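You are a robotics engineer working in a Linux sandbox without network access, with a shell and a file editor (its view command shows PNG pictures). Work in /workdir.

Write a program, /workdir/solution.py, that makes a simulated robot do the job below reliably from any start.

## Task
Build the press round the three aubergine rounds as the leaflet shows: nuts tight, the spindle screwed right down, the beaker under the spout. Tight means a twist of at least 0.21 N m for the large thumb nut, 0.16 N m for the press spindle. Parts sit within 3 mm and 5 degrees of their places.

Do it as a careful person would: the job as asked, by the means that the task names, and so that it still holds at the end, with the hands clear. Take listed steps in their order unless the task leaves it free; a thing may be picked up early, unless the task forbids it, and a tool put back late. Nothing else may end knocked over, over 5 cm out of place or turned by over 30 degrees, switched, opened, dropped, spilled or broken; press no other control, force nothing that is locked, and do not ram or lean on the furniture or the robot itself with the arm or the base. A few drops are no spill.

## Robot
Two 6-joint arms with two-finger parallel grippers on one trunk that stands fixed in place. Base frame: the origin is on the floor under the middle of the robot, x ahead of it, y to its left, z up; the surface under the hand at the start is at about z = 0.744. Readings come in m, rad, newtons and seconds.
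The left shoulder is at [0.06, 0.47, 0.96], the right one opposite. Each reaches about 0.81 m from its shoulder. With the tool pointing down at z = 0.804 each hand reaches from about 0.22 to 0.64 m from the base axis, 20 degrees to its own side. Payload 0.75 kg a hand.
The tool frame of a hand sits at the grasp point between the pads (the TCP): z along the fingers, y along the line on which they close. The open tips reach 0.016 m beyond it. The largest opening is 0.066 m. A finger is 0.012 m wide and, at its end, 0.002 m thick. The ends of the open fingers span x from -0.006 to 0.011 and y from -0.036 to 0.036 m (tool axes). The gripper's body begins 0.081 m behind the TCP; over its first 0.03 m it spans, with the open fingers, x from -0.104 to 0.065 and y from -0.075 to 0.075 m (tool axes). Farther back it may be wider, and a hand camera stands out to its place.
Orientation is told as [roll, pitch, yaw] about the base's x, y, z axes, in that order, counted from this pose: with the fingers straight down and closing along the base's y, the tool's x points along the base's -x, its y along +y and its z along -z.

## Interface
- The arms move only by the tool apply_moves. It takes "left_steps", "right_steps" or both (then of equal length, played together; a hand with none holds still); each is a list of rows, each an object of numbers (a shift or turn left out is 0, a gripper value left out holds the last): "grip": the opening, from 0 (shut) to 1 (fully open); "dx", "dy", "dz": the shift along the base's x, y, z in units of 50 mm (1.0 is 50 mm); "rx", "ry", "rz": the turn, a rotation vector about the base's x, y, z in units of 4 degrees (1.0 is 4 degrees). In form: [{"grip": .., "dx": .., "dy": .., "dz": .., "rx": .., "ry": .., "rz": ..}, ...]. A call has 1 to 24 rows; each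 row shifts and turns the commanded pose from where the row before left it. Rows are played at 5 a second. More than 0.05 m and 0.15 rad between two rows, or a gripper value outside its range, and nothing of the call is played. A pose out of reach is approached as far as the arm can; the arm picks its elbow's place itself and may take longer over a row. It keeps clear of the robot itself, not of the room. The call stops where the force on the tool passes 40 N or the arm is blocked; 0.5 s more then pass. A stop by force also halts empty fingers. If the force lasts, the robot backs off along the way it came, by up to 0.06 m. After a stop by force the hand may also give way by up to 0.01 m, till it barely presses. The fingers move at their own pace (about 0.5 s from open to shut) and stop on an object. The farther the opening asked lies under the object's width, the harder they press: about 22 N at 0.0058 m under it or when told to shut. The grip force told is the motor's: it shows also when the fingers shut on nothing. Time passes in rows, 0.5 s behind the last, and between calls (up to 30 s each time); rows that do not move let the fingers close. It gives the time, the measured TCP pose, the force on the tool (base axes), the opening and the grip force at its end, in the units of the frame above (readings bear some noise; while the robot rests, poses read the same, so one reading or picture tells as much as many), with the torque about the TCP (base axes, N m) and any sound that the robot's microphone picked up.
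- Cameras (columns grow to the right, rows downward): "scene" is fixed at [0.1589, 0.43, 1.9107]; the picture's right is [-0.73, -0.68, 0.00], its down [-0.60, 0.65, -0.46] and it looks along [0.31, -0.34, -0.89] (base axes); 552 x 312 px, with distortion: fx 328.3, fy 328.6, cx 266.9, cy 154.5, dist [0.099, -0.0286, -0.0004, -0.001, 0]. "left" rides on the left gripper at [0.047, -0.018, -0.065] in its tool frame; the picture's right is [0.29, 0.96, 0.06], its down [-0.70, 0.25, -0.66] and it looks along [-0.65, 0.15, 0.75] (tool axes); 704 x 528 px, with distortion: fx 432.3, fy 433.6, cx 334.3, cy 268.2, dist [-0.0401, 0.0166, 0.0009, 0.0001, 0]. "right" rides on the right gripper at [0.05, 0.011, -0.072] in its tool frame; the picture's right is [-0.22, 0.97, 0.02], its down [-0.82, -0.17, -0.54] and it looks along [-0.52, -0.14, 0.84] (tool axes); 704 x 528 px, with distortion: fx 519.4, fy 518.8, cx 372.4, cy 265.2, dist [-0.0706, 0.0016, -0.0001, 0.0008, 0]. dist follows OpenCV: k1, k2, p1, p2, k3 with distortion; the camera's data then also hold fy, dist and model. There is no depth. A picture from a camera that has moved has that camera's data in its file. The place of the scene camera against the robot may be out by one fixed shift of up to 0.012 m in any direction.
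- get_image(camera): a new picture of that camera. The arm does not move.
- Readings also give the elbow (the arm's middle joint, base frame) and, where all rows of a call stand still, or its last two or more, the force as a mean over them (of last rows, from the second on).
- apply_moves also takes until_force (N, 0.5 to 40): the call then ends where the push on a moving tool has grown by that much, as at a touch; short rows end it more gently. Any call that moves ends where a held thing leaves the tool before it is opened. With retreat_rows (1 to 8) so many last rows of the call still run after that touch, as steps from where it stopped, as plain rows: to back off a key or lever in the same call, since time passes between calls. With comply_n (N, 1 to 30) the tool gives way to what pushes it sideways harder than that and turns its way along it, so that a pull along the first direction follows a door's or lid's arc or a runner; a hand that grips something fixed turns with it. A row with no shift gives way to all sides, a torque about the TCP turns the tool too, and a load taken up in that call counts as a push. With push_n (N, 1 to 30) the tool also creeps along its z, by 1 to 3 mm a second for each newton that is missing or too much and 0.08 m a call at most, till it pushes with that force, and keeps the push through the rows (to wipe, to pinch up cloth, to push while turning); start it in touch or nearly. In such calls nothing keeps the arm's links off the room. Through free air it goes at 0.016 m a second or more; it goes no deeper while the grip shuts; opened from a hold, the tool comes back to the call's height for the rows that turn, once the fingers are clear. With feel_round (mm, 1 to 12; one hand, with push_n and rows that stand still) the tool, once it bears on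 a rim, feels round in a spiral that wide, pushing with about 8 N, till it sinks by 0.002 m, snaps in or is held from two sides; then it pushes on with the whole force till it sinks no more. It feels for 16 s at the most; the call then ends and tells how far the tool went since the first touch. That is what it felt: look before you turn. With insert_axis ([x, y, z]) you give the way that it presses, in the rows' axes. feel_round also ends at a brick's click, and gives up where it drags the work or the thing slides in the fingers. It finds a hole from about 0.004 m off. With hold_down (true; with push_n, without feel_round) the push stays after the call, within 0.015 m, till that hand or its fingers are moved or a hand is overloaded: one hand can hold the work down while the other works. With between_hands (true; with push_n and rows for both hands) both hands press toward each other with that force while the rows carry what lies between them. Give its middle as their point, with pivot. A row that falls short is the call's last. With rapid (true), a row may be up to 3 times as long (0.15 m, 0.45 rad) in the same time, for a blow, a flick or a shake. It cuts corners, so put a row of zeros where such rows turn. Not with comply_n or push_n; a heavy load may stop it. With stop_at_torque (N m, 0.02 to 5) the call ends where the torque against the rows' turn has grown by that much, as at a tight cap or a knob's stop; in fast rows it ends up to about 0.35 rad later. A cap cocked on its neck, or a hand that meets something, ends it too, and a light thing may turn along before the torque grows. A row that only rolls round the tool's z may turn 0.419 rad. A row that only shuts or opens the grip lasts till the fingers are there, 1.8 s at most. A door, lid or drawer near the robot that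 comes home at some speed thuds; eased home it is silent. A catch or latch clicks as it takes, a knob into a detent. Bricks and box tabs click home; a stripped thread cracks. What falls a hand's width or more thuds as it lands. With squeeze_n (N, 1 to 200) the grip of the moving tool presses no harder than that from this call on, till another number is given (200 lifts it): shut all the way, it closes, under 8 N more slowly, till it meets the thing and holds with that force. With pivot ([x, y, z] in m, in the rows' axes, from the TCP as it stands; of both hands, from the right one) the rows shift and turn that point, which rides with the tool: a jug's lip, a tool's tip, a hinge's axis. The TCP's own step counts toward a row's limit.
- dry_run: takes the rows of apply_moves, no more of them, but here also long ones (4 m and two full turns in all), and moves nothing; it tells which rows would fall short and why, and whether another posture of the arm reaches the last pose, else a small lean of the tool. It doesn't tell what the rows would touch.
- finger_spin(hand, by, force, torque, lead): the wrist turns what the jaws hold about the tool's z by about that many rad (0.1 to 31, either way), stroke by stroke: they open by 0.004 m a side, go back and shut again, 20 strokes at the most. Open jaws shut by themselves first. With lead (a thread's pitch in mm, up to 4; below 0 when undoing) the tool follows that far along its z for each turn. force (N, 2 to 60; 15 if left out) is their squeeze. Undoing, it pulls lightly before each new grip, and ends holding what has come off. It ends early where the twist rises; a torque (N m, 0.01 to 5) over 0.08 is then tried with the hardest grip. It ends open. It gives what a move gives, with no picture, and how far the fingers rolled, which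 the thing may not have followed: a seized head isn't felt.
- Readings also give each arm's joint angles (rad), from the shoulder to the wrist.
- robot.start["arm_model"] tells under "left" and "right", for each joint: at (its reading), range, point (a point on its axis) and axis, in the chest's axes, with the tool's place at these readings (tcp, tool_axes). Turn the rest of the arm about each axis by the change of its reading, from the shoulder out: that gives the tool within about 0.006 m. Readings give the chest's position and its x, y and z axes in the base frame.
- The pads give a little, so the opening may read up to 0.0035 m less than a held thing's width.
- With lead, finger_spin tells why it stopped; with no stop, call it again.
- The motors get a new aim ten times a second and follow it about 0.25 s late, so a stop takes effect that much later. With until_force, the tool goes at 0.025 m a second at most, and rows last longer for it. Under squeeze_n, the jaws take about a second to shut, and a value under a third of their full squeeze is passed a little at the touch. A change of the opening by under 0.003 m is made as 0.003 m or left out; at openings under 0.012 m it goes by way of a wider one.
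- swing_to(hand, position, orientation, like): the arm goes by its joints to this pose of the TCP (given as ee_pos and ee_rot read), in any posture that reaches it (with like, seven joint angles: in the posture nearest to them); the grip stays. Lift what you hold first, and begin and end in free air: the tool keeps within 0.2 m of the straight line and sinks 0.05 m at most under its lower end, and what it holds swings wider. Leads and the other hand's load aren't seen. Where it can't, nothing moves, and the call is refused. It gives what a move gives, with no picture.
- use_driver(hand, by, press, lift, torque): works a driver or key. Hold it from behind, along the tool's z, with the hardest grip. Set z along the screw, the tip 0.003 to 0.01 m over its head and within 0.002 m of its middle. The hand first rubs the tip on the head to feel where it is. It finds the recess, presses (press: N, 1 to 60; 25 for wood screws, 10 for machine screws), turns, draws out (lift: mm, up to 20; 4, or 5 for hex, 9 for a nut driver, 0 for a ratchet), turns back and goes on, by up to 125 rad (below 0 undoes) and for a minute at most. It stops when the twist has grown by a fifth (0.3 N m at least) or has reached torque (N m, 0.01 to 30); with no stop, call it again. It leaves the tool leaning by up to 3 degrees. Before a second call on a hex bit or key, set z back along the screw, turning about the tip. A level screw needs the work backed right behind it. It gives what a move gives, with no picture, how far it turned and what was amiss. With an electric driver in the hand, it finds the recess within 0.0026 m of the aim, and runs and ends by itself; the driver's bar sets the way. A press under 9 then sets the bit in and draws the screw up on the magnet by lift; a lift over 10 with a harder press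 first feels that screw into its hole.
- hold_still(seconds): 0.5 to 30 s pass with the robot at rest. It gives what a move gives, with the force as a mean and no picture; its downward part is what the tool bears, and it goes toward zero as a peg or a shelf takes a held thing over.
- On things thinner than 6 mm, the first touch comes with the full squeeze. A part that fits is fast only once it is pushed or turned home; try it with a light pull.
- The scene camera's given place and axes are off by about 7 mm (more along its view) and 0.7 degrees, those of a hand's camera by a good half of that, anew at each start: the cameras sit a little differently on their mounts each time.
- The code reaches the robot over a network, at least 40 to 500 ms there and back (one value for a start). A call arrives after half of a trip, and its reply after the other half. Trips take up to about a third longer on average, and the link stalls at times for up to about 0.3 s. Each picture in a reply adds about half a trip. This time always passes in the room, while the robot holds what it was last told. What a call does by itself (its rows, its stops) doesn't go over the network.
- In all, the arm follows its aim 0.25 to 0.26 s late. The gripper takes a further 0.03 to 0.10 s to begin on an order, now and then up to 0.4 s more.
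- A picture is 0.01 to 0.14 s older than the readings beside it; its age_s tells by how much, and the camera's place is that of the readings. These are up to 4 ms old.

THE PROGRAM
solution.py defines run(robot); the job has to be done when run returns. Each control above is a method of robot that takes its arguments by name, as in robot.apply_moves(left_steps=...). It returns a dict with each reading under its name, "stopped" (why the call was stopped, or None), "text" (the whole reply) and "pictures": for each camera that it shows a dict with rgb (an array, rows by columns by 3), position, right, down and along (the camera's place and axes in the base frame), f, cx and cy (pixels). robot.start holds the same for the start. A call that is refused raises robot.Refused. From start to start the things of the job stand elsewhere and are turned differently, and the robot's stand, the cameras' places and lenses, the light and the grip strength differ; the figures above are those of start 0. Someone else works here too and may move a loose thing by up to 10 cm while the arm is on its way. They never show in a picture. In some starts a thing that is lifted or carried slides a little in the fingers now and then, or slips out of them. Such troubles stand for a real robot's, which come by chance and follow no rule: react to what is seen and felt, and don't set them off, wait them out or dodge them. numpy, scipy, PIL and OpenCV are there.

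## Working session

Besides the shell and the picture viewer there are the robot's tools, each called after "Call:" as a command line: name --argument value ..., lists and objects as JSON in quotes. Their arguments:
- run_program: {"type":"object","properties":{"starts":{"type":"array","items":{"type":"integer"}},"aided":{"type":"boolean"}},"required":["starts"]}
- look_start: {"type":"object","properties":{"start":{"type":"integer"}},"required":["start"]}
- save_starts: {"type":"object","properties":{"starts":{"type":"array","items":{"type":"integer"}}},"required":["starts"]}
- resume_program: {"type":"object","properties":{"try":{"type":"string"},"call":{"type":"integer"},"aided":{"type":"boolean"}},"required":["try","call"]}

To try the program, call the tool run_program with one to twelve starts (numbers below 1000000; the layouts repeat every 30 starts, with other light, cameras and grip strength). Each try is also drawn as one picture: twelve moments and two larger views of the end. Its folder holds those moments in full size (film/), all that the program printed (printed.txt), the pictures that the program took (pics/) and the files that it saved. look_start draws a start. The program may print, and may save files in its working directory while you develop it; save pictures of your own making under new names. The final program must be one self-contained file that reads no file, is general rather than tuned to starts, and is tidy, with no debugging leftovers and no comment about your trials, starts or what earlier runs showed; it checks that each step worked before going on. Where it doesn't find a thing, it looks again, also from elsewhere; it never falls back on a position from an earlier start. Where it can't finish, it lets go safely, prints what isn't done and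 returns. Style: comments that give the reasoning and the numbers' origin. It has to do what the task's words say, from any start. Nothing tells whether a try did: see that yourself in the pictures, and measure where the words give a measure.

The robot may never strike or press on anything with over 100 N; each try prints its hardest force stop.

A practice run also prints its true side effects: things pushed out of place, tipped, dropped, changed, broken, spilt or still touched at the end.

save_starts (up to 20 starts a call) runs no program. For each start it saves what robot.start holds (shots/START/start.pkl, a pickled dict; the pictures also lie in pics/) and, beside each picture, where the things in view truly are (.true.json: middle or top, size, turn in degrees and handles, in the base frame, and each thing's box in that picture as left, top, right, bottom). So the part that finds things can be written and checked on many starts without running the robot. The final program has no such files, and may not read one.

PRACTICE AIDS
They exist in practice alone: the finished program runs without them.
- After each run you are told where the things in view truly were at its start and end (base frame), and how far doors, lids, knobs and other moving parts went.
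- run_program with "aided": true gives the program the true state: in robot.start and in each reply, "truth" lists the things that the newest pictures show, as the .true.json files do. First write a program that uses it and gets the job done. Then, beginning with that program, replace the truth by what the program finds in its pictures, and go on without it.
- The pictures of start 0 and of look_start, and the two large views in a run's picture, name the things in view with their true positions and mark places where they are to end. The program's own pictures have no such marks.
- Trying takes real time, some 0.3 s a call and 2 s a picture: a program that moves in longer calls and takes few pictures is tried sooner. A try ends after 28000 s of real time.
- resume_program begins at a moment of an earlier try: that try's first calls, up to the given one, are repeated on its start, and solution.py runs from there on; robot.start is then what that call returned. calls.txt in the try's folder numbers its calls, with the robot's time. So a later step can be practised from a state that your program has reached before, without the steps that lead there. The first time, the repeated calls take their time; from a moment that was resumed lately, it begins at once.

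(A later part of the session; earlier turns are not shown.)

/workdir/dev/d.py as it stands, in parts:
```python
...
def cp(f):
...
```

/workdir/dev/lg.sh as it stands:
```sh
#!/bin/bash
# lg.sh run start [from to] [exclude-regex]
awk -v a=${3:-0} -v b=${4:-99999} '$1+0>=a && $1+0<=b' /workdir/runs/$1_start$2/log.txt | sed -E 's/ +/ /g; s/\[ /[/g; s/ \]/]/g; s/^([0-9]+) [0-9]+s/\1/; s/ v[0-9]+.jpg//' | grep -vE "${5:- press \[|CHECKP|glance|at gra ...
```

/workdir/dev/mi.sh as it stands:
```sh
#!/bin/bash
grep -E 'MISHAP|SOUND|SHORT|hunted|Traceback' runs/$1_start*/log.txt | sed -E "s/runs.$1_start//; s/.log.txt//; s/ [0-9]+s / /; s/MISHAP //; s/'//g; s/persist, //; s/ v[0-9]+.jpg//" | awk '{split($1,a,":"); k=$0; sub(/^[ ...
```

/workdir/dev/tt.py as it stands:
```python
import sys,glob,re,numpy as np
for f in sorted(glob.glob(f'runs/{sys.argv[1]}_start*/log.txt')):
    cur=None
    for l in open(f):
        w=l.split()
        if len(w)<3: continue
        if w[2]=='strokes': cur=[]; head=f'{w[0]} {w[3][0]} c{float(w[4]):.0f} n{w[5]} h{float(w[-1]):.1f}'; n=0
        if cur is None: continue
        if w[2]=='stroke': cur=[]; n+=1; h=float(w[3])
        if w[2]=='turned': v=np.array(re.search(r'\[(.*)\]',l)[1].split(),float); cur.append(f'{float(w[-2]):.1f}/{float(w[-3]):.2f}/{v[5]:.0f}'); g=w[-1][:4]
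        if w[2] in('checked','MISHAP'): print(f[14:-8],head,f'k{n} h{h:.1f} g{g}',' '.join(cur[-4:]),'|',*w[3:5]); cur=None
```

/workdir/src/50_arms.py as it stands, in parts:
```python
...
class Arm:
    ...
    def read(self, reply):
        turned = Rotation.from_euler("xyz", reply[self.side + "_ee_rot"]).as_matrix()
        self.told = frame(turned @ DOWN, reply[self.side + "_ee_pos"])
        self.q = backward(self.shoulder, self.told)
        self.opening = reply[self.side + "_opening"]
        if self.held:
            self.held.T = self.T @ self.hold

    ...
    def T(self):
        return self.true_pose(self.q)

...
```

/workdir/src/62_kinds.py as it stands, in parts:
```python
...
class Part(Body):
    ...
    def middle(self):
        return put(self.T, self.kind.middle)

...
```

Call:
run_program --starts '[121,109,110,107,111,112,114,115]' --aided true

```text
start 121: the program ran to its end; ended at 2812 s after 1277 calls; force stops 0; side effects: none; picture: runs/042_start121/film.png
truly, at the start (base frame, m): aubergine round middle [0.458, -0.177, 0.755], turned 91.0 degrees; aubergine round middle [0.465, -0.266, 0.755], turned -87.0 degrees; aubergine round middle [0.47, -0.352, 0.755], turned -87.0 degrees; post sleeve middle [0.559, -0.358, 0.77], turned -174.0 degrees; post sleeve middle [0.625, -0.397, 0.77], turned -147.0 degrees; press hoop middle [0.744, -0.291, 0.753], turned 177.0 degrees; press stave middle [0.415, 0.164, 0.794], turned 105.0 degrees; press stave middle [0.413, 0.216, 0.794], turned 105.0 degrees; press stave middle [0.414, 0.28, 0.794], turned -86.0 degrees; press stave middle [0.433, 0.334, 0.794], turned -87.0 degrees; press stave middle [0.507, 0.164, 0.794], turned 93.0 degrees; press stave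 middle [0.504, 0.222, 0.794], turned 93.0 degrees; press stave middle [0.525, 0.264, 0.794], turned -81.0 degrees; press stave middle [0.498, 0.337, 0.794], turned 93.0 degrees; pressing plate middle [0.548, -0.237, 0.766], turned -42.0 degrees; press crossbar middle [0.573, 0.265, 0.754], turned 114.0 degrees
truly, at the end (base frame, m): aubergine round middle [0.536, -0.006, 0.826], turned -25.0 degrees; aubergine round middle [0.536, -0.005, 0.843], turned 20.0 degrees; post sleeve middle [0.534, 0.076, 0.832], turned -67.0 degrees; post sleeve middle [0.541, -0.088, 0.832], turned -109.0 degrees; press hoop middle [0.537, -0.007, 0.863], turned 93.0 degrees; press stave middle [0.492, -0.008, 0.85], turned 93.0 degrees; press stave middle [0.507, -0.038, 0.85], turned 138.0 degrees; press stave middle [0.581, -0.004, 0.85], turned 92.0 degrees; press stave middle [0.504, 0.025, 0.85], turned -133.0 degrees; press stave middle [0.538, -0.05, 0.85], turned 2.0 degrees; press stave middle [0.534, 0.039, 0.85], turned 2.0 degrees; pressing plate middle [0.536, -0.005, 0.888], turned -25.0 degrees; press crossbar middle [0.536, -0.005, 0.937], turned 92.0 degrees; drip beaker middle [0.45, -0.009, 0.77], turned 110.0 degrees; large thumb nut middle [0.54, -0.087, 0.951], turned 68.0 degrees; large thumb nut middle [0.533, 0.076, 0.951], turned 130.0 degrees

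start 109: the program ran to its end; ended at 3633 s after 1380 calls; force stops 0; side effects: none; picture: runs/042_start109/film.png
truly, at the start (base frame, m): aubergine round middle [0.477, -0.12, 0.753], turned 76.0 degrees; aubergine round middle [0.488, -0.189, 0.753], turned -86.0 degrees; aubergine round middle [0.494, -0.273, 0.753], turned -86.0 degrees; post sleeve middle [0.558, -0.341, 0.768], turned -19.0 degrees; post sleeve middle [0.607, -0.357, 0.757], turned -129.0 degrees; press hoop middle [0.741, -0.275, 0.751], turned -18.0 degrees; press stave middle [0.457, 0.221, 0.791], turned 94.0 degrees; press stave middle [0.426, 0.274, 0.791], turned 95.0 degrees; press stave middle [0.449, 0.332, 0.791], turned 94.0 degrees; press stave middle [0.445, 0.387, 0.791], turned -86.0 degrees; press stave middle [0.52, 0.226, 0.791], turned 94.0 degrees; press stave middle [0.489, 0.282, 0.791], turned 95.0 degrees; press stave middle [0.512, 0.336, 0.791], turned -85.0 degrees; press stave middle [0.508, 0.392, 0.791], turned 92.0 degrees; pressing plate middle [0.559, -0.164, 0.763], turned -167.0 degrees; press crossbar middle [0.627, 0.49, 0.748], turned -2.0 degrees
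truly, at the end (base frame, m): aubergine round middle [0.553, 0.062, 0.838], turned 108.0 degrees; aubergine round middle [0.553, 0.063, 0.855], turned -25.0 degrees; aubergine round middle [0.552, 0.062, 0.821], turned 6.0 degrees; post sleeve middle [0.549, 0.141, 0.827], turned 94.0 degrees; post sleeve middle [0.556, -0.016, 0.827], turned -154.0 degrees; press hoop middle [0.551, 0.061, 0.857], turned -87.0 degrees; press stave middle [0.52, 0.091, 0.845], turned -132.0 degrees; press stave middle [0.523, 0.031, 0.845], turned 137.0 degrees; press stave middle [0.509, 0.061, 0.845], turned 92.0 degrees; press stave middle [0.55, 0.105, 0.845], turned -178.0 degrees; press stave middle [0.58, 0.094, 0.845], turned -41.0 degrees; press stave middle [0.584, 0.033, 0.845], turned -132.0 degrees; press stave middle [0.554, 0.019, 0.845], turned 2.0 degrees; pressing plate middle [0.553, 0.061, 0.881], turned -121.0 degrees; press crossbar middle [0.552, 0.062, 0.928], turned -87.0 degrees; drip beaker middle [0.468, 0.059, 0.768], turned -163.0 degrees

start 110: the program ran to its end; ended at 3413 s after 1456 calls; force stops 0; side effects: none; picture: runs/042_start110/film.png
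truly, at the start (base frame, m): aubergine round middle [0.475, -0.054, 0.763], turned 18.0 degrees; aubergine round middle [0.475, -0.161, 0.763], turned -83.0 degrees; aubergine round middle [0.486, -0.248, 0.763], turned -83.0 degrees; post sleeve middle [0.56, -0.244, 0.778], turned -179.0 degrees; post sleeve middle [0.595, -0.335, 0.766], turned -8.0 degrees; press hoop middle [0.739, -0.244, 0.761], turned 18.0 degrees; press stave middle [0.399, 0.265, 0.802], turned 81.0 degrees; press stave middle [0.416, 0.326, 0.802], turned 97.0 degrees; press stave middle [0.409, 0.384, 0.802], turned -84.0 degrees; press stave middle [0.403, 0.442, 0.802], turned -83.0 degrees; press stave middle [0.489, 0.276, 0.802], turned 97.0 degrees; press stave middle [0.482, 0.334, 0.802], turned -80.0 degrees; press stave middle [0.475, 0.392, 0.802], turned 97.0 degrees; press stave middle [0.468, 0.449, 0.802], turned 97.0 degrees; pressing plate middle [0.572, -0.126, 0.773], turned -69.0 degrees; press crossbar middle [0.551, 0.368, 0.762], turned -61.0 degrees
truly, at the end (base frame, m): post sleeve middle [0.521, 0.189, 0.84], turned -45.0 degrees; press hoop middle [0.529, 0.105, 0.871], turned 96.0 degrees; press stave middle [0.485, 0.101, 0.859], turned 96.0 degrees; press stave middle [0.557, 0.141, 0.859], turned 141.0 degrees; press stave middle [0.495, 0.135, 0.859], turned -129.0 degrees; press stave middle [0.524, 0.151, 0.859], turned -174.0 degrees; press stave middle [0.564, 0.078, 0.859], turned 51.0 degrees; press stave middle [0.5, 0.071, 0.859], turned 141.0 degrees; press stave middle [0.533, 0.061, 0.859], turned 6.0 degrees; pressing plate middle [0.529, 0.106, 0.897], turned -108.0 degrees; press crossbar middle [0.528, 0.105, 0.946], turned -84.0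 degrees; drip beaker middle [0.441, 0.097, 0.778], turned -163.0 degrees; large thumb nut middle [0.537, 0.024, 0.961], turned 73.0 degrees; large thumb nut middle [0.52, 0.188, 0.961], turned -118.0 degrees; press spindle middle [0.528, 0.105, 0.954], turned -143.0 degrees

start 107: the program ran to its end; ended at 2984 s after 1350 calls; force stops 0; side effects: none; picture: runs/042_start107/film.png
truly, at the start (base frame, m): aubergine round middle [0.437, -0.124, 0.763], turned -58.0 degrees; aubergine round middle [0.454, -0.211, 0.763], turned -91.0 degrees; aubergine round middle [0.453, -0.295, 0.763], turned -91.0 degrees; post sleeve middle [0.616, -0.371, 0.778], turned 141.0 degrees; post sleeve middle [0.559, -0.333, 0.778], turned 118.0 degrees; press hoop middle [0.669, -0.239, 0.761], turned 68.0 degrees; press stave middle [0.46, 0.204, 0.801], turned 89.0 degrees; press stave middle [0.486, 0.248, 0.801], turned 83.0 degrees; press stave middle [0.462, 0.316, 0.801], turned 89.0 degrees; press stave middle [0.463, 0.372, 0.801], turned -91.0 degrees; press stave middle [0.523, 0.203, 0.801], turned 89.0 degrees; press stave middle [0.524, 0.259, 0.801], turned 89.0 degrees; press stave middle [0.504, 0.319, 0.801], turned 86.0 degrees; press stave middle [0.527, 0.37, 0.801], turned -95.0 degrees; pressing plate middle [0.547, -0.223, 0.773], turned 145.0 degrees; press crossbar middle [0.62, 0.42, 0.762], turned 154.0 degrees
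truly, at the end (base frame, m): post sleeve middle [0.539, 0.109, 0.837], turned 102.0 degrees; press hoop middle [0.543, 0.03, 0.867], turned 93.0 degrees; press stave middle [0.501, 0.027, 0.855], turned 93.0 degrees; press stave middle [0.515, -0.003, 0.855], turned 138.0 degrees; press stave middle [0.546, -0.014, 0.855], turned 3.0 degrees; press stave middle [0.511, 0.058, 0.855], turned -132.0 degrees; press stave middle [0.541, 0.072, 0.855], turned 3.0 degrees; pressing plate middle [0.543, 0.029, 0.892], turned 162.0 degrees; press crossbar middle [0.544, 0.028, 0.939], turned 93.0 degrees; drip beaker middle [0.459, 0.025, 0.778], turned 179.0 degrees; large thumb nut middle [0.54, 0.108, 0.953], turned -105.0 degrees; large thumb nut middle [0.548, -0.05, 0.953], turned -32.0 degrees; press spindle middle [0.544, 0.028, 0.947], turned -78.0 degrees

start 111: the program ran to its end; ended at 2886 s after 1279 calls; force stops 0; side effects: none; picture: runs/042_start111/film.png
truly, at the start (base frame, m): aubergine round middle [0.452, -0.148, 0.761], turned -140.0 degrees; aubergine round middle [0.468, -0.237, 0.761], turned -85.0 degrees; aubergine round middle [0.476, -0.321, 0.761], turned -85.0 degrees; post sleeve middle [0.559, -0.418, 0.764], turned 32.0 degrees; post sleeve middle [0.634, -0.406, 0.764], turned 14.0 degrees; press hoop middle [0.675, -0.214, 0.759], turned 127.0 degrees; press stave middle [0.43, 0.177, 0.799], turned 95.0 degrees; press stave middle [0.425, 0.233, 0.799], turned 98.0 degrees; press stave middle [0.445, 0.275, 0.799], turned 86.0 degrees; press stave middle [0.415, 0.345, 0.799], turned -85.0 degrees; press stave middle [0.47, 0.183, 0.799], turned -79.0 degrees; press stave middle [0.489, 0.239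, 0.799], turned 95.0 degrees; press stave middle [0.484, 0.295, 0.799], turned 95.0 degrees; press stave middle [0.451, 0.343, 0.799], turned 111.0 degrees; pressing plate middle [0.563, -0.203, 0.771], turned -138.0 degrees; press crossbar middle [0.594, 0.478, 0.749], turned -177.0 degrees
truly, at the end (base frame, m): post sleeve middle [0.524, 0.097, 0.836], turned -32.0 degrees; press hoop middle [0.532, 0.017, 0.865], turned 95.0 degrees; press stave middle [0.499, 0.045, 0.853], turned -130.0 degrees; press stave middle [0.535, -0.025, 0.853], turned 5.0 degrees; press stave middle [0.504, -0.015, 0.853], turned -40.0 degrees; press stave middle [0.489, 0.014, 0.853], turned 95.0 degrees; press stave middle [0.528, 0.061, 0.853], turned -175.0 degrees; press stave middle [0.575, 0.022, 0.853], turned -85.0 degrees; pressing plate middle [0.531, 0.018, 0.89], turned -148.0 degrees; press crossbar middle [0.531, 0.017, 0.937], turned 95.0 degrees; drip beaker middle [0.447, 0.01, 0.776], turned -68.0 degrees; large thumb nut middle [0.525, 0.097, 0.952], turned 161.0 degrees; large thumb nut middle [0.538, -0.062, 0.952], turned -17.0 degrees; press spindle middle [0.531, 0.017, 0.945], turned -22.0 degrees

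start 112: the program ran to its end; ended at 3584 s after 1354 calls; force stops 0; side effects: none; picture: runs/042_start112/film.png
truly, at the start (base frame, m): aubergine round middle [0.424, -0.011, 0.766], turned 153.0 degrees; aubergine round middle [0.453, -0.091, 0.766], turned -83.0 degrees; aubergine round middle [0.463, -0.176, 0.766], turned -83.0 degrees; post sleeve middle [0.597, -0.274, 0.757], turned 9.0 degrees; post sleeve middle [0.664, -0.26, 0.769], turned 176.0 degrees; press hoop middle [0.696, -0.13, 0.764], turned 76.0 degrees; press stave middle [0.402, 0.328, 0.804], turned 97.0 degrees; press stave middle [0.396, 0.384, 0.804], turned 97.0 degrees; press stave middle [0.389, 0.441, 0.804], turned 97.0 degrees; press stave middle [0.382, 0.497, 0.804], turned -83.0 degrees; press stave middle [0.466, 0.335, 0.804], turned 97.0 degrees; press stave middle [0.46, 0.392, 0.804], turned 97.0 degrees; press stave middle [0.428, 0.449, 0.804], turned 93.0 degrees; press stave middle [0.427, 0.495, 0.804], turned 97.0 degrees; pressing plate middle [0.543, -0.06, 0.776], turned 167.0 degrees; press crossbar middle [0.532, 0.422, 0.765], turned -73.0 degrees
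truly, at the end (base frame, m): aubergine round middle [0.507, 0.168, 0.836], turned -21.0 degrees; aubergine round middle [0.507, 0.168, 0.853], turned -18.0 degrees; aubergine round middle [0.507, 0.168, 0.87], turned -18.0 degrees; post sleeve middle [0.495, 0.25, 0.841], turned 95.0 degrees; press hoop middle [0.504, 0.17, 0.872], turned -83.0 degrees; press stave middle [0.548, 0.176, 0.859], turned 96.0 degrees; press stave middle [0.478, 0.136, 0.859], turned 142.0 degrees; press stave middle [0.47, 0.198, 0.859], turned 52.0 degrees; press stave middle [0.51, 0.127, 0.859], turned 7.0 degrees; press stave middle [0.46, 0.165, 0.859], turned 97.0 degrees; press stave middle [0.531, 0.204, 0.859], turned 142.0 degrees; pressing plate middle [0.504, 0.17, 0.897], turned -157.0 degrees; press crossbar middle [0.503, 0.171, 0.945], turned -83.0 degrees; drip beaker middle [0.42, 0.161, 0.781], turned 85.0 degrees; large thumb nut middle [0.494, 0.25, 0.959], turned 1.0 degrees

start 114: the program ran to its end; ended at 1880 s after 798 calls; force stops 0; side effects: ap base was pushed out of place; picture: runs/042_start114/film.png
truly, at the start (base frame, m): aubergine round middle [0.463, -0.101, 0.755], turned -111.0 degrees; aubergine round middle [0.463, -0.185, 0.755], turned -92.0 degrees; aubergine round middle [0.46, -0.272, 0.755], turned -92.0 degrees; post sleeve middle [0.579, -0.246, 0.771], turned 15.0 degrees; post sleeve middle [0.602, -0.381, 0.759], turned 118.0 degrees; press hoop middle [0.677, -0.197, 0.753], turned 121.0 degrees; press stave middle [0.476, 0.242, 0.795], turned 88.0 degrees; press stave middle [0.478, 0.3, 0.795], turned 89.0 degrees; press stave middle [0.48, 0.358, 0.795], turned 90.0 degrees; press stave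 middle [0.482, 0.416, 0.795], turned -92.0 degrees; press stave middle [0.541, 0.24, 0.795], turned 88.0 degrees; press stave middle [0.543, 0.298, 0.795], turned 88.0 degrees; press stave middle [0.545, 0.356, 0.795], turned 88.0 degrees; press stave middle [0.523, 0.41, 0.795], turned 84.0 degrees; pressing plate middle [0.554, -0.169, 0.766], turned 103.0 degrees; press crossbar middle [0.644, 0.468, 0.754], turned 77.0 degrees
truly, at the end (base frame, m): aubergine round middle [0.468, 0.091, 0.861], turned -31.0 degrees; press hoop middle [0.467, 0.09, 0.863], turned 107.0 degrees; press stave middle [0.447, 0.051, 0.85], turned 152.0 degrees; press stave middle [0.488, 0.13, 0.85], turned 153.0 degrees; press stave middle [0.48, 0.358, 0.795], turned 88.0 degrees; press stave middle [0.428, 0.11, 0.85], turned -118.0 degrees; press stave middle [0.51, 0.104, 0.85], turned 108.0 degrees; press stave middle [0.507, 0.07, 0.85], turned 62.0 degrees; press stave middle [0.454, 0.132, 0.85], turned 17.0 degrees; press stave middle [0.48, 0.048, 0.85], turned 18.0 degrees; pressing plate middle [0.553, -0.169, 0.766], turned 103.0 degrees; press crossbar middle [0.643, 0.468, 0.754], turned 77.0 degrees; drip beaker middle [0.543, -0.074, 0.765], turned -30.0 degrees; large thumb nut middle [0.651, 0.169, 0.754], turned -118.0 degrees; large thumb nut middle [0.744, 0.3, 0.754], turned 162.0 degrees; press spindle middle [0.705, 0.446, 0.76], turned -161.0 degrees
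Stopped: the stave is not where it was. Not done: fit stave, fit pressing plate, fit crossbar, fit thumb nut, tighten thumb nut, fit thumb nut, tighten thumb nut, fit spindle, tighten spindle, slide the press back, fit beaker

start 115: the program ran to its end; ended at 4055 s after 1633 calls; force stops 0; side effects: none; picture: runs/042_start115/film.png
truly, at the start (base frame, m): aubergine round middle [0.465, -0.155, 0.769], turned 1.0 degrees; aubergine round middle [0.483, -0.253, 0.769], turned -91.0 degrees; aubergine round middle [0.481, -0.34, 0.769], turned -91.0 degrees; post sleeve middle [0.628, -0.41, 0.785], turned -80.0 degrees; post sleeve middle [0.53, -0.404, 0.785], turned -45.0 degrees; press hoop middle [0.75, -0.313, 0.767], turned 131.0 degrees; press stave middle [0.487, 0.177, 0.809], turned -94.0 degrees; press stave middle [0.466, 0.243, 0.809], turned 77.0 degrees; press stave middle [0.489, 0.293, 0.809], turned 89.0 degrees; press stave middle [0.49, 0.351, 0.809], turned -91.0 degrees; press stave middle [0.553, 0.176, 0.809], turned 89.0 degrees; press stave middle [0.554, 0.234, 0.809], turned 89.0 degrees; press stave middle [0.555, 0.292, 0.809], turned 89.0 degrees; press stave middle [0.556, 0.35, 0.809], turned 92.0 degrees; pressing plate middle [0.575, -0.264, 0.78], turned 91.0 degrees; press crossbar middle [0.619, 0.341, 0.768], turned -84.0 degrees
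truly, at the end (base frame, m): post sleeve middle [0.571, -0.079, 0.847], turned -61.0 degrees; post sleeve middle [0.573, 0.085, 0.847], turned -118.0 degrees; press hoop middle [0.572, 0.003, 0.878], turned 89.0 degrees; press stave middle [0.616, 0.001, 0.865], turned -91.0 degrees; press stave middle [0.541, 0.035, 0.865], turned -137.0 degrees; press stave middle [0.528, 0.004, 0.865], turned 89.0 degrees; press stave middle [0.573, 0.047, 0.865], turned -1.0 degrees; press stave middle [0.539, -0.028, 0.865], turned 133.0 degrees; press stave middle [0.571, -0.042, 0.865], turned -2.0 degrees; pressing plate middle [0.572, 0.004, 0.903], turned 45.0 degrees; press crossbar middle [0.573, 0.002, 0.952], turned -91.0 degrees; drip beaker middle [0.485, 0.004, 0.785], turned 179.0 degrees; large thumb nut middle [0.574, 0.085, 0.967], turned 105.0 degrees; large thumb nut middle [0.57, -0.08, 0.967], turned -88.0 degrees; press spindle middle [0.573, 0.002, 0.96], turned -35.0 degrees
```

```bash
cd /workdir; dev/mi.sh 042 | grep -v hunted | sed 's/, follow, play, send/../'; dev/lg.sh 042 114 715 800 'CHECKP|press \[' | cut -c1-120;  python dev/tt.py 042 | sed -E 's/ h[0-9.]+ k/ k/' | awk '{print $1,$3,$6,$7,$(NF-3),$(NF-1),$NF}' | paste - - - 
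```

```text
107 the thumb nut does not turn in the fingers [tighten, screw, stroke]  @ 1111
111 the thumb nut is not where it was [fit, fetch, locate]  @ 899
112 the spindle is not where it was [fit, fetch, pick..]  @ 1126
112 the left arm was stopped on its way [recover, park, move]  @ 1127
114 the stave is not where it was [fit, fetch, locate]  @ 668 685 744 775 796
115 the stave sits badly in the fingers [fit, insert]  @ 543 581
115 the stave keeps sliding in the fingers [fit, insert]  @ 671 718
115 the stave is not where it was [fit, fetch, locate]  @ 739
724 stave [0.37 0.34 0.34 0.32 0.3 0.26] 
724 stave [0.72 0.57 0.48 0.47 0.46 0.45 0.43 0.39 0.36] 
724 stave [0.43 0.39 0.39 0.36 0.32 0.31] 
724 stave [0.76 0.56 0.51 0.45 0.44 0.42 0.38 0.37 0.37] 
724 hunted 0.700 0.361 1
738 stave [0.34 0.31 0.29 0.26 0.26 0.24] 
738 stave [0.66 0.62 0.61 0.57 0.5 0.47 0.43 0.39 0.36] 
738 hunted 0.700 -0.039 0
744 followed stave 0.270 [0. 0. 0. 0. 0. 0.]
744 MISHAP the stave is not where it was ['persist', 'fit', 'fetch', 'locate'] 
758 stave [0.36 0.32 0.31 0.3 0.3 0.27] 
758 stave [0.63 0.62 0.54 0.38 0.34 0.32 0.31 0.3 0.28] 
758 stave [0.33 0.32 0.29 0.29 0.26 0.24] 
758 stave [0.58 0.56 0.55 0.53 0.45 0.44 0.44 0.4 0.35] 
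758 hunted 0.747 -0.111 1
769 stave [0.32 0.31 0.3 0.29 0.28 0.27] 
769 stave [0.67 0.65 0.61 0.56 0.55 0.4 0.39 0.37 0.23] 
769 hunted 0.700 -0.039 0
775 followed stave 0.270 [0. 0. 0. 0. 0. 0.]
775 MISHAP the stave is not where it was ['persist', 'fit', 'fetch', 'locate'] 
789 stave [0.36 0.35 0.33 0.33 0.24 0.21] 
789 stave [0.63 0.62 0.57 0.43 0.35 0.35 0.33 0.31 0.29] 
789 stave [0.32 0.31 0.31 0.28 0.27 0.27] 
789 stave [0.59 0.57 0.55 0.45 0.44 0.43 0.39 0.37 0.35] 
789 hunted 0.747 -0.111 0
796 followed stave 0.270 [0. 0. 0. 0. 0. 0.]
796 MISHAP the stave is not where it was ['persist', 'fit', 'fetch', 'locate'] 
107 l k14 h1.0 28.8/0.30/13 0.240 0.244	107 r k29 h0.1 27.0/0.09/-4 the thumb	107 r k1 h0.1 28.4/0.30/7 1.200 0.653
107 l k16 h0.4 39.2/0.46/20 0.910 0.523	109 l k11 h0.0 28.0/0.39/27 0.414 0.434	109 l k42 h0.0 28.6/0.27/13 0.581 0.307
109 l k14 h0.3 39.8/0.43/15 0.948 0.310	110 l k15 h0.0 29.7/0.38/26 0.912 0.314	110 l k29 h0.4 28.9/0.41/23 0.279 0.122
110 l k14 h0.6 41.6/0.36/19 0.901 0.354	111 l k11 h0.0 27.8/0.46/39 0.331 0.153	111 r k14 h0.1 29.0/0.34/11 0.381 0.273
111 l k18 h0.6 38.9/0.17/13 1.013 0.221	112 l k13 h0.6 28.6/0.37/22 0.534 0.092	112 l k13 h0.5 28.9/0.32/17 0.189 0.322
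112 l k14 h0.3 40.5/0.43/20 1.247 0.412	115 l k11 h0.4 29.8/0.30/15 0.267 0.188	115 r k22 h0.4 29.4/0.37/17 0.323 0.254
115 l k23 h0.3 41.6/0.48/14 1.233 0.186	121 l k13 h0.0 29.8/0.29/17 0.573 0.664	121 r k17 h0.0 29.1/0.52/32 0.161 0.359
121 l k28 h0.0 40.6/0.50/16 1.744 0.534		
```

```bash
cd /workdir; dev/lg.sh 042 114 0 170 'CHECKP|press \[' | grep -E 'stave'; dev/lg.sh 042 114 655 712 'CHECKP|press \[' | cut -c1-100; cat > dev/c7.py <<'E'
exec(open('dev/d.py').read())
np.set_printoptions(precision=3)
for c in ('survey','18'):
  b=cp('042_start114/'+c)
  print([ (p.middle.round(3).tolist(),int(np.degrees(np.arccos(abs(p.T[2,2]))))) for p in b.parts if p.kind.name=='stave'])
E
python dev/c7.py; cat src/35_finding.py; python dev/vw.py 042 114:668
```

```text
62 stave [1.02 0.99 0.98 0.97 0.95 0.94 0.87 0.53 0.43 0.43 0.41 0.37 0.37 0.35 0.33 0.32 0.32 0.31 0.24 0.23] 
62 stave [0.73 0.64 0.63 0.53 0.47 0.46 0.43 0.38 0.38] 
661 followed stave 0.596 [0.27 -0.2 -0.26 -5.43 -3.23 -2.28]
661 checked 0.290 0.385 [0.05 0.33 -0.26] 
661 NEXT fit stave 
661 freed of thumb nut 103.883 103.883 2.482 
668 followed stave 0.270 [0. 0. 0. 0. 0. 0.]
668 MISHAP the stave is not where it was ['persist', 'fit', 'fetch', 'locate'] 
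680 stave [0.36 0.3 0.29 0.28 0.23 0.23] 
680 stave [0.76 0.73 0.71 0.58 0.46 0.39 0.38 0.36 0.36] 
680 stave [0.35 0.33 0.32 0.3 0.27 0.25] 
680 stave [0.66 0.54 0.44 0.42 0.41 0.41 0.4 0.39 0.37] 
680 hunted 0.765 0.214 0
680 freed of thumb nut 103.893 103.893 2.482 
685 followed stave 0.270 [0. 0. 0. 0. 0. 0.]
685 MISHAP the stave is not where it was ['persist', 'fit', 'fetch', 'locate'] 
699 stave [0.32 0.28 0.27 0.25 0.24 0.2] 
699 stave [0.73 0.68 0.64 0.61 0.46 0.38 0.34 0.34 0.33] 
699 stave [0.45 0.37 0.36 0.35 0.33 0.29] 
699 stave [0.55 0.54 0.49 0.47 0.43 0.37 0.35 0.32 0.3] 
699 hunted 0.756 0.210 1
711 stave [0.39 0.29 0.28 0.27 0.24 0.21] 
711 stave [0.75 0.74 0.71 0.62 0.56 0.46 0.35 0.24 0.23] 
711 stave [0.41 0.4 0.37 0.35 0.32 0.31] 
711 stave [0.53 0.51 0.45 0.45 0.34 0.32 0.31 0.31 0.3] 
711 hunted 0.700 0.161 1
[([0.522, 0.407, 0.794], 0), ([0.476, 0.296, 0.795], 0), ([0.544, 0.351, 0.795], 0), ([0.538, 0.236, 0.794], 0), ([0.473, 0.238, 0.793], 0), ([0.481, 0.412, 0.795], 0), ([0.541, 0.293, 0.797], 0), ([0.765, 0.214, 0.736], 89)]
[([0.522, 0.407, 0.794], 0), ([0.476, 0.296, 0.795], 0), ([0.544, 0.351, 0.795], 0), ([0.538, 0.236, 0.794], 0), ([0.473, 0.238, 0.793], 0), ([0.481, 0.412, 0.795], 0), ([0.541, 0.293, 0.797], 0), ([0.765, 0.214, 0.736], 89)]
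class Plan:
    """Level edges as on a drawing from above, layer by layer: an edge in a layer shows there from every side."""
    CELL, LAYER, RIM = 2 * MM, 3 * MM, 60 * MM

    def __init__(self, pictures, points, known):
        for picture, body in itertools.product(pictures, known):
            Outline(picture, body, known).blot_out()
        Picture.edge_maps.fget.cache_clear()
        self.pictures, self.low = pictures, points.min(0)[:2] - self.RIM
        self.size = np.ceil((points.max(0)[:2] + self.RIM - self.low) / self.CELL).astype(int)
        self.layers = {}

    def layer(self, index):
        """Edges as complex numbers (how clear, and twice the direction), and how dark it is there."""
        if index not in self.layers:
            total, views = np.zeros((*self.size, 3), np.float32), np.full(self.size, 0.5, np.float32)
            fine = self.CELL / 2
            sheet = np.array([[0, fine, self.low[0] - fine / 2], [fine, 0, self.low[1] - fine / 2],
                              [0, 0, index * self.LAYER], [0, 0, 1]])
            x, y = (self.low[k] + self.CELL * np.arange(self.size[k], dtype=np.float32) for k in (0, 1))
            for picture in self.pictures:
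                H = picture.K @ (inv(picture.T) @ sheet)[:3]
                flat, free = (cv2.warpPerspective(image, H, 2 * self.size[::-1], flags=cv2.WARP_INVERSE_MAP | 1)
                              for image in (picture.smooth, picture.free))
                edges = doubled_slopes(flat)
                edges /= (cv2.magnitude(*cv2.split(edges)) + (4 * picture.grain) ** 2)[..., None]
                drop = (picture.eye[2] - index * self.LAYER) ** 2
                steep = drop / (drop + (x[:, None] - picture.eye[0]) ** 2 + (y - picture.eye[1]) ** 2)
                weight = np.float32(free[::2, ::2] * steep ** 2)
                dark = np.clip(2.2 - 2.5 * flat[::2, ::2].max(2) / picture.light, 0, 1)
                edges = cv2.resize(edges, self.size[::-1], interpolation=cv2.INTER_AREA)
                total += np.dstack([edges, dark]) * weight[..., None]
                views += weight
            a, b, dark = cv2.split(cv2.GaussianBlur(total / views[..., None], (0, 0), 0.6))
            self.layers[index] = a + np.complex64(1j) * b, cv2.blur(dark, (5, 5))
        return self.layers[index]

    def under(self, point):
        """The layer of a point of a part, and the slices that pair the part's places with the point's."""
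        i, j, k = np.round(point / [self.CELL, self.CELL, self.LAYER]).astype(int)
        rows, columns = self.size
        return (self.layer(k), np.s_[max(-i, 0):rows - i, max(-j, 0):columns - j],
                np.s_[max(i, 0):rows + i, max(j, 0):columns + j])

    def places(self, kind, rest, yaws, grounds):
        """The likeliest poses of a part that rests that way on one of the grounds, with their scores."""
        lying, eye = Shape().join(kind.shape, rest), np.array([1e-4, 1e-4, 10])
        points, tangents, weights = lying.edges(eye)
        seen = np.flatnonzero((weights > 0.25) & (abs(tangents[:, 2]) < 0.7) & ~lying.hides(points, eye, -1.2 * MM))
        seen = np.random.default_rng(0).permutation(seen)[:70]
        points, ways = points[seen], np.exp(2j * heading(tangents[seen].T))
        best, which = np.zeros(self.size, np.float32), np.zeros(self.size, int)
        poses = [shift(z=ground) @ turn(UP, yaw) for yaw in yaws for ground in grounds]
        for index, T in enumerate(poses):
            score = 1
            for group in crosswise(ways, 1):
                total = np.zeros(self.size, np.complex64)
                for point, way in zip(put(T, points[group]), np.complex64(ways[group] * np.exp(2j * heading(T[:, 0])))):
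                    (edges, _), here, there = self.under(point)
                    total[here] += edges[there] * way
                score = score * np.sqrt(np.maximum(total.real, 0) / max(group.sum(), 1))
            if kind.black is not None:
                (_, dark), here, there = self.under(put(T @ rest, kind.black))
                score[here] *= 0.3 + 1.7 * dark[there]
            which[score > best] = index
            best = np.maximum(best, score)
        peaks = np.argwhere(best == cv2.dilate(best, np.ones((9, 9))))
        peaks = peaks[np.argsort(-best[tuple(peaks.T)])[:60]]
        return [(best[i, j], shift(*self.low + self.CELL * np.array([i, j])) @ poses[which[i, j]] @ rest) for i, j in peaks]

    def guesses(self, kind, rests, grounds):
        """Scores and poses, best first. From above a part looks much alike end for end, so both ways round are kept."""
        step, found = min(15 * DEG, 3.5 * MM / kind.radius), []
        for rest in rests:
            for first in np.arange(0, kind.period(rest) or 1, np.pi):
                found += self.places(kind, rest, first + np.arange(0, min(kind.period(rest), np.pi) + 1e-9, step), grounds)
        return sorted(found, key=lambda pair: -pair[0])


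def red_ring(picture, height):
    """Where a picture shows the press's tray, a red ring round a grey floor, at about that height: one point or none."""
    cell = 3 * MM
    grid = np.moveaxis(np.mgrid[0.3:0.8:cell, -0.35:0.4:cell, height:height + 0.5], 0, -1)[:, :, 0]
    flat = cv2.remap(picture.smooth, np.float32(picture.pixels(grid)), None, cv2.INTER_LINEAR) + 8
    radius = norm(np.moveaxis(np.mgrid[-22:23, -22:23], 0, -1)) * cell
    ring, floor = abs(radius - 54 * MM) < 9 * MM, radius < 32 * MM
    redness = np.log(flat[..., 0] / flat[..., 1])
    # The least red quarter of the ring counts, so that a red bar doesn't pass for it.
    quarter = ring * np.outer(*[np.arange(45) < 23] * 2)
    quarters = [cv2.filter2D(redness, -1, np.rot90(quarter / quarter.sum(), k).copy()) for k in range(4)]
    score = (np.min(quarters, 0) - 0.7 * cv2.filter2D(redness, -1, floor / floor.sum())) * picture.shows(grid)
    # In plain view the tray scores 0.4 to 1.1; wood and the leaflet's drawings reach 0.3.
    return grid[score >= max(score.max(), 0.42)]
```

View /workdir/tmp/a.png

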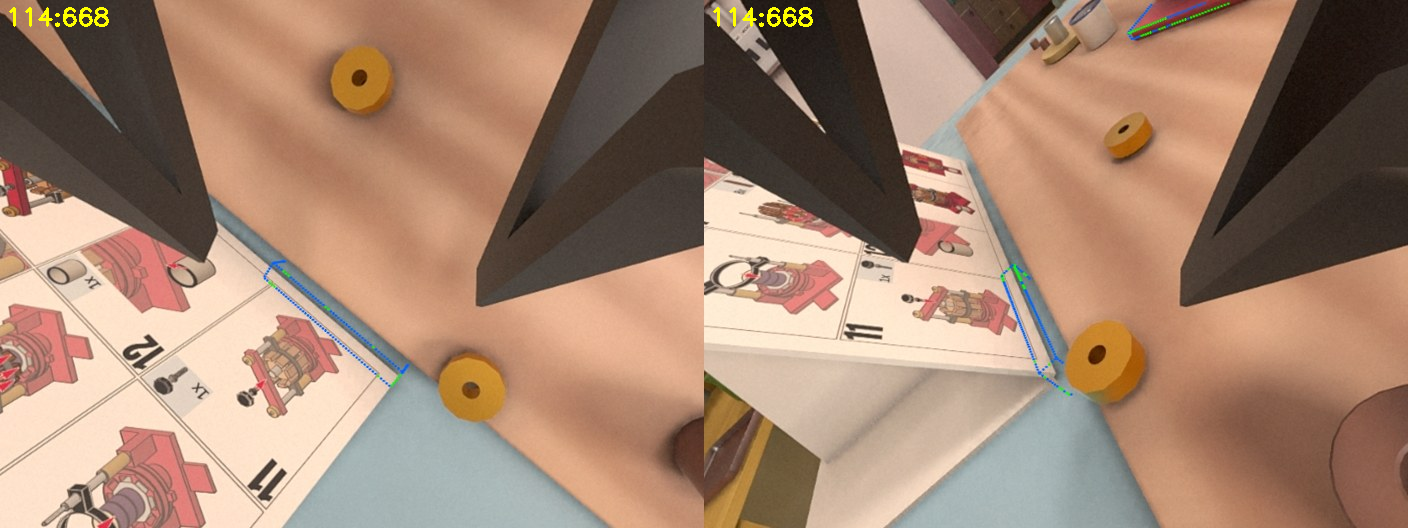

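```bash
cd /workdir; dev/lg.sh 042 115 525 770 'CHECKP|press \[|glance|at grasp|gripped|placed|checked' | cut -c1-110 | head -64; grep -h 'work places' runs/042_start115/log.txt; dev/lg.sh 042 112 1120 1130 | cut -c1-170; dev/lg.sh 042 107 1105 1112 | cut -c1-170; cat runs/042_start*/log.txt | grep -B1 ' glance' | grep followed | sed -E 's/.*followed //; s/ \[.*//' | awk '{print $NF,$0}' | sort -n | awk '{$1="";print}' | head -22 | tr '\n' ','
```

```text
527 followed stave 0.554 [0.05 0.4 0.08 0.48 1.02 1.15]
529 plan stave left 4.676 11.609 [0. -0.97 -0.26] [0. -0.97 -0.26] False 
533 turn 3.125 
543 followed stave 0.505 [0.91 2.19 -0.9 -1.36 -0.86 -30.43]
543 turn 103.585 
543 MISHAP the stave sits badly in the fingers ['persist', 'fit', 'insert'] 
554 followed stave 0.613 [0.36 2.57 -0.03 1.46 -10.62 23.04]
566 followed stave 0.484 [-0. 0.38 -0.59 0.03 -1.16 -0.15]
568 plan stave left 4.696 11.609 [0. 0.97 -0.26] [0.04 -0.97 -0.26] False 
572 turn 3.126 
581 followed stave 0.496 [0.69 2.3 -1.15 9.66 -7.52 -18.35]
581 turn 103.574 
581 MISHAP the stave sits badly in the fingers ['persist', 'fit', 'insert'] 
590 followed stave 0.632 [-0.01 1.25 0.39 6.73 2.29 10.15]
601 followed stave 0.602 [0.18 -0.13 -0.4 -4.05 -2.55 -4.84]
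605 plan stave right 3.465 11.609 [0. -0.71 -0.71] [0.51 0.49 -0.71] False 
610 turn 1.400 
618 followed stave 0.517 [-1.45 -0.8 -0.43 -2.43 2.41 0.22]
629 followed stave 0.451 [0.76 -0.14 -1.15 1.47 -12.27 22.55]
631 peck [0. 0.] [0.95 0.22 -4.84] [-0.7 1.4 4.8] 
640 followed stave 0.629 [1.42 -0.18 -0.07 0.23 -11.76 -15.34]
640 NEXT fit stave 
645 followed stave 0.585 [0.52 0.02 -2.36 -3.46 1.76 2.91]
647 plan stave left 5.786 11.609 [0. -0.26 -0.97] [-0.01 0.26 -0.97] False 
651 turn 5.695 
660 followed stave 0.534 [-0.57 1.12 0.13 7.04 -4.55 -2.9]
660 turn 5.727 
665 followed stave 0.566 [0.51 0.27 -0.25 0.57 -2.28 -13.43]
665 turn 5.402 
671 followed stave 0.561 [0.12 -0.37 0.83 -5.7 1.29 -3.11]
671 MISHAP the stave keeps sliding in the fingers ['persist', 'fit', 'insert'] 
681 followed stave 0.584 [-0.3 0.99 -1.09 2.66 1.82 -8.83]
693 followed stave 0.461 [0.78 -0.64 1.5 -1.91 -5.87 4.51]
696 plan stave left 5.735 11.609 [0. -0.26 -0.97] [-0.18 0.18 -0.97] False 
700 turn 5.676 
707 followed stave 0.498 [-1.57 1.68 0.45 6.05 1.6 -23.07]
707 turn 5.265 
713 followed stave 0.547 [0.18 -0.04 0.25 -0.46 0.86 0.58]
713 turn 5.272 
718 followed stave 0.592 [0.25 0.26 0.15 1.64 -2.65 12.08]
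718 MISHAP the stave keeps sliding in the fingers ['persist', 'fit', 'insert'] 
727 followed stave 0.589 [-0.71 0.9 -0.7 5.18 4.96 -19.]
739 followed stave 0.270 [0. 0. 0. 0. 0. 0.]
739 MISHAP the stave is not where it was ['persist', 'fit', 'fetch', 'locate'] 
751 stave [0.27 0.26 0.25 0.21 0.21 0.17] 
751 stave [1.21 0.7 0.44 0.44 0.41 0.4 0.39 0.38 0.36] 
751 hunted 0.272 0.097 0
756 followed stave 0.600 [0.53 -0.27 0.83 -2.05 -3.65 13.25]
758 plan stave left 5.798 11.609 [0. -0.26 -0.97] [0. 0.26 -0.97] False 
762 turn 5.694 
770 followed stave 0.563 [-0.75 1.15 0.53 4.9 -0.1 -7.38]
89 314s work places [214.92  50.86  32.25] 
1121 plan spindle left 1.185 38.451 [-0.87 0. -0.5] [0. 0.24 -0.97] False 
1125 gripped 38.100 38.451 [-0.65 -1.56 -0.87 2.39 0.01 -1.74] 
1126 STOP stopped in row 5 (left hand): the held thing left the tool; the commanded pose is now the measured one 
1126 MISHAP the spindle is not where it was ['persist', 'fit', 'fetch', 'pick', 'follow', 'play', 'send'] 
1127 STOP stopped in row 2 (left hand): the held thing left the tool; the commanded pose is now the measured one 
1127 MISHAP the left arm was stopped on its way ['persist', 'recover', 'park', 'move'] 
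1105 stroke 0.118 
1107 turned [0.65 -0.31 0.74 -2.36 4.54 0.11] 0.140 27.000 19.500 
1108 turned [0.63 -0.4 0.73 -2.68 4.25 -3.36] 0.110 27.000 19.400 
1109 turned [0.46 -0.2 0.76 -0.16 4.34 -4.36] 0.090 27.000 19.400 
1110 STOP stopped in row 3 (right hand): the held thing left the tool; the commanded pose is now the measured one 
1111 MISHAP the thumb nut does not turn in the fingers ['persist', 'tighten', 'screw', 'stroke'] 
 stave 0.397, stave 0.418, pressing plate 0.426, stave 0.426, spindle 0.427, spindle 0.430, stave 0.431, stave 0.441, spindle 0.442, stave 0.445, beaker 0.447, spindle 0.450, stave 0.461, stave 0.463, stave 0.463, pressing plate 0.465, stave 0.466, stave 0.473, stave 0.474, pressing plate 0.482, spindle 0.482, spindle 0.483,
```

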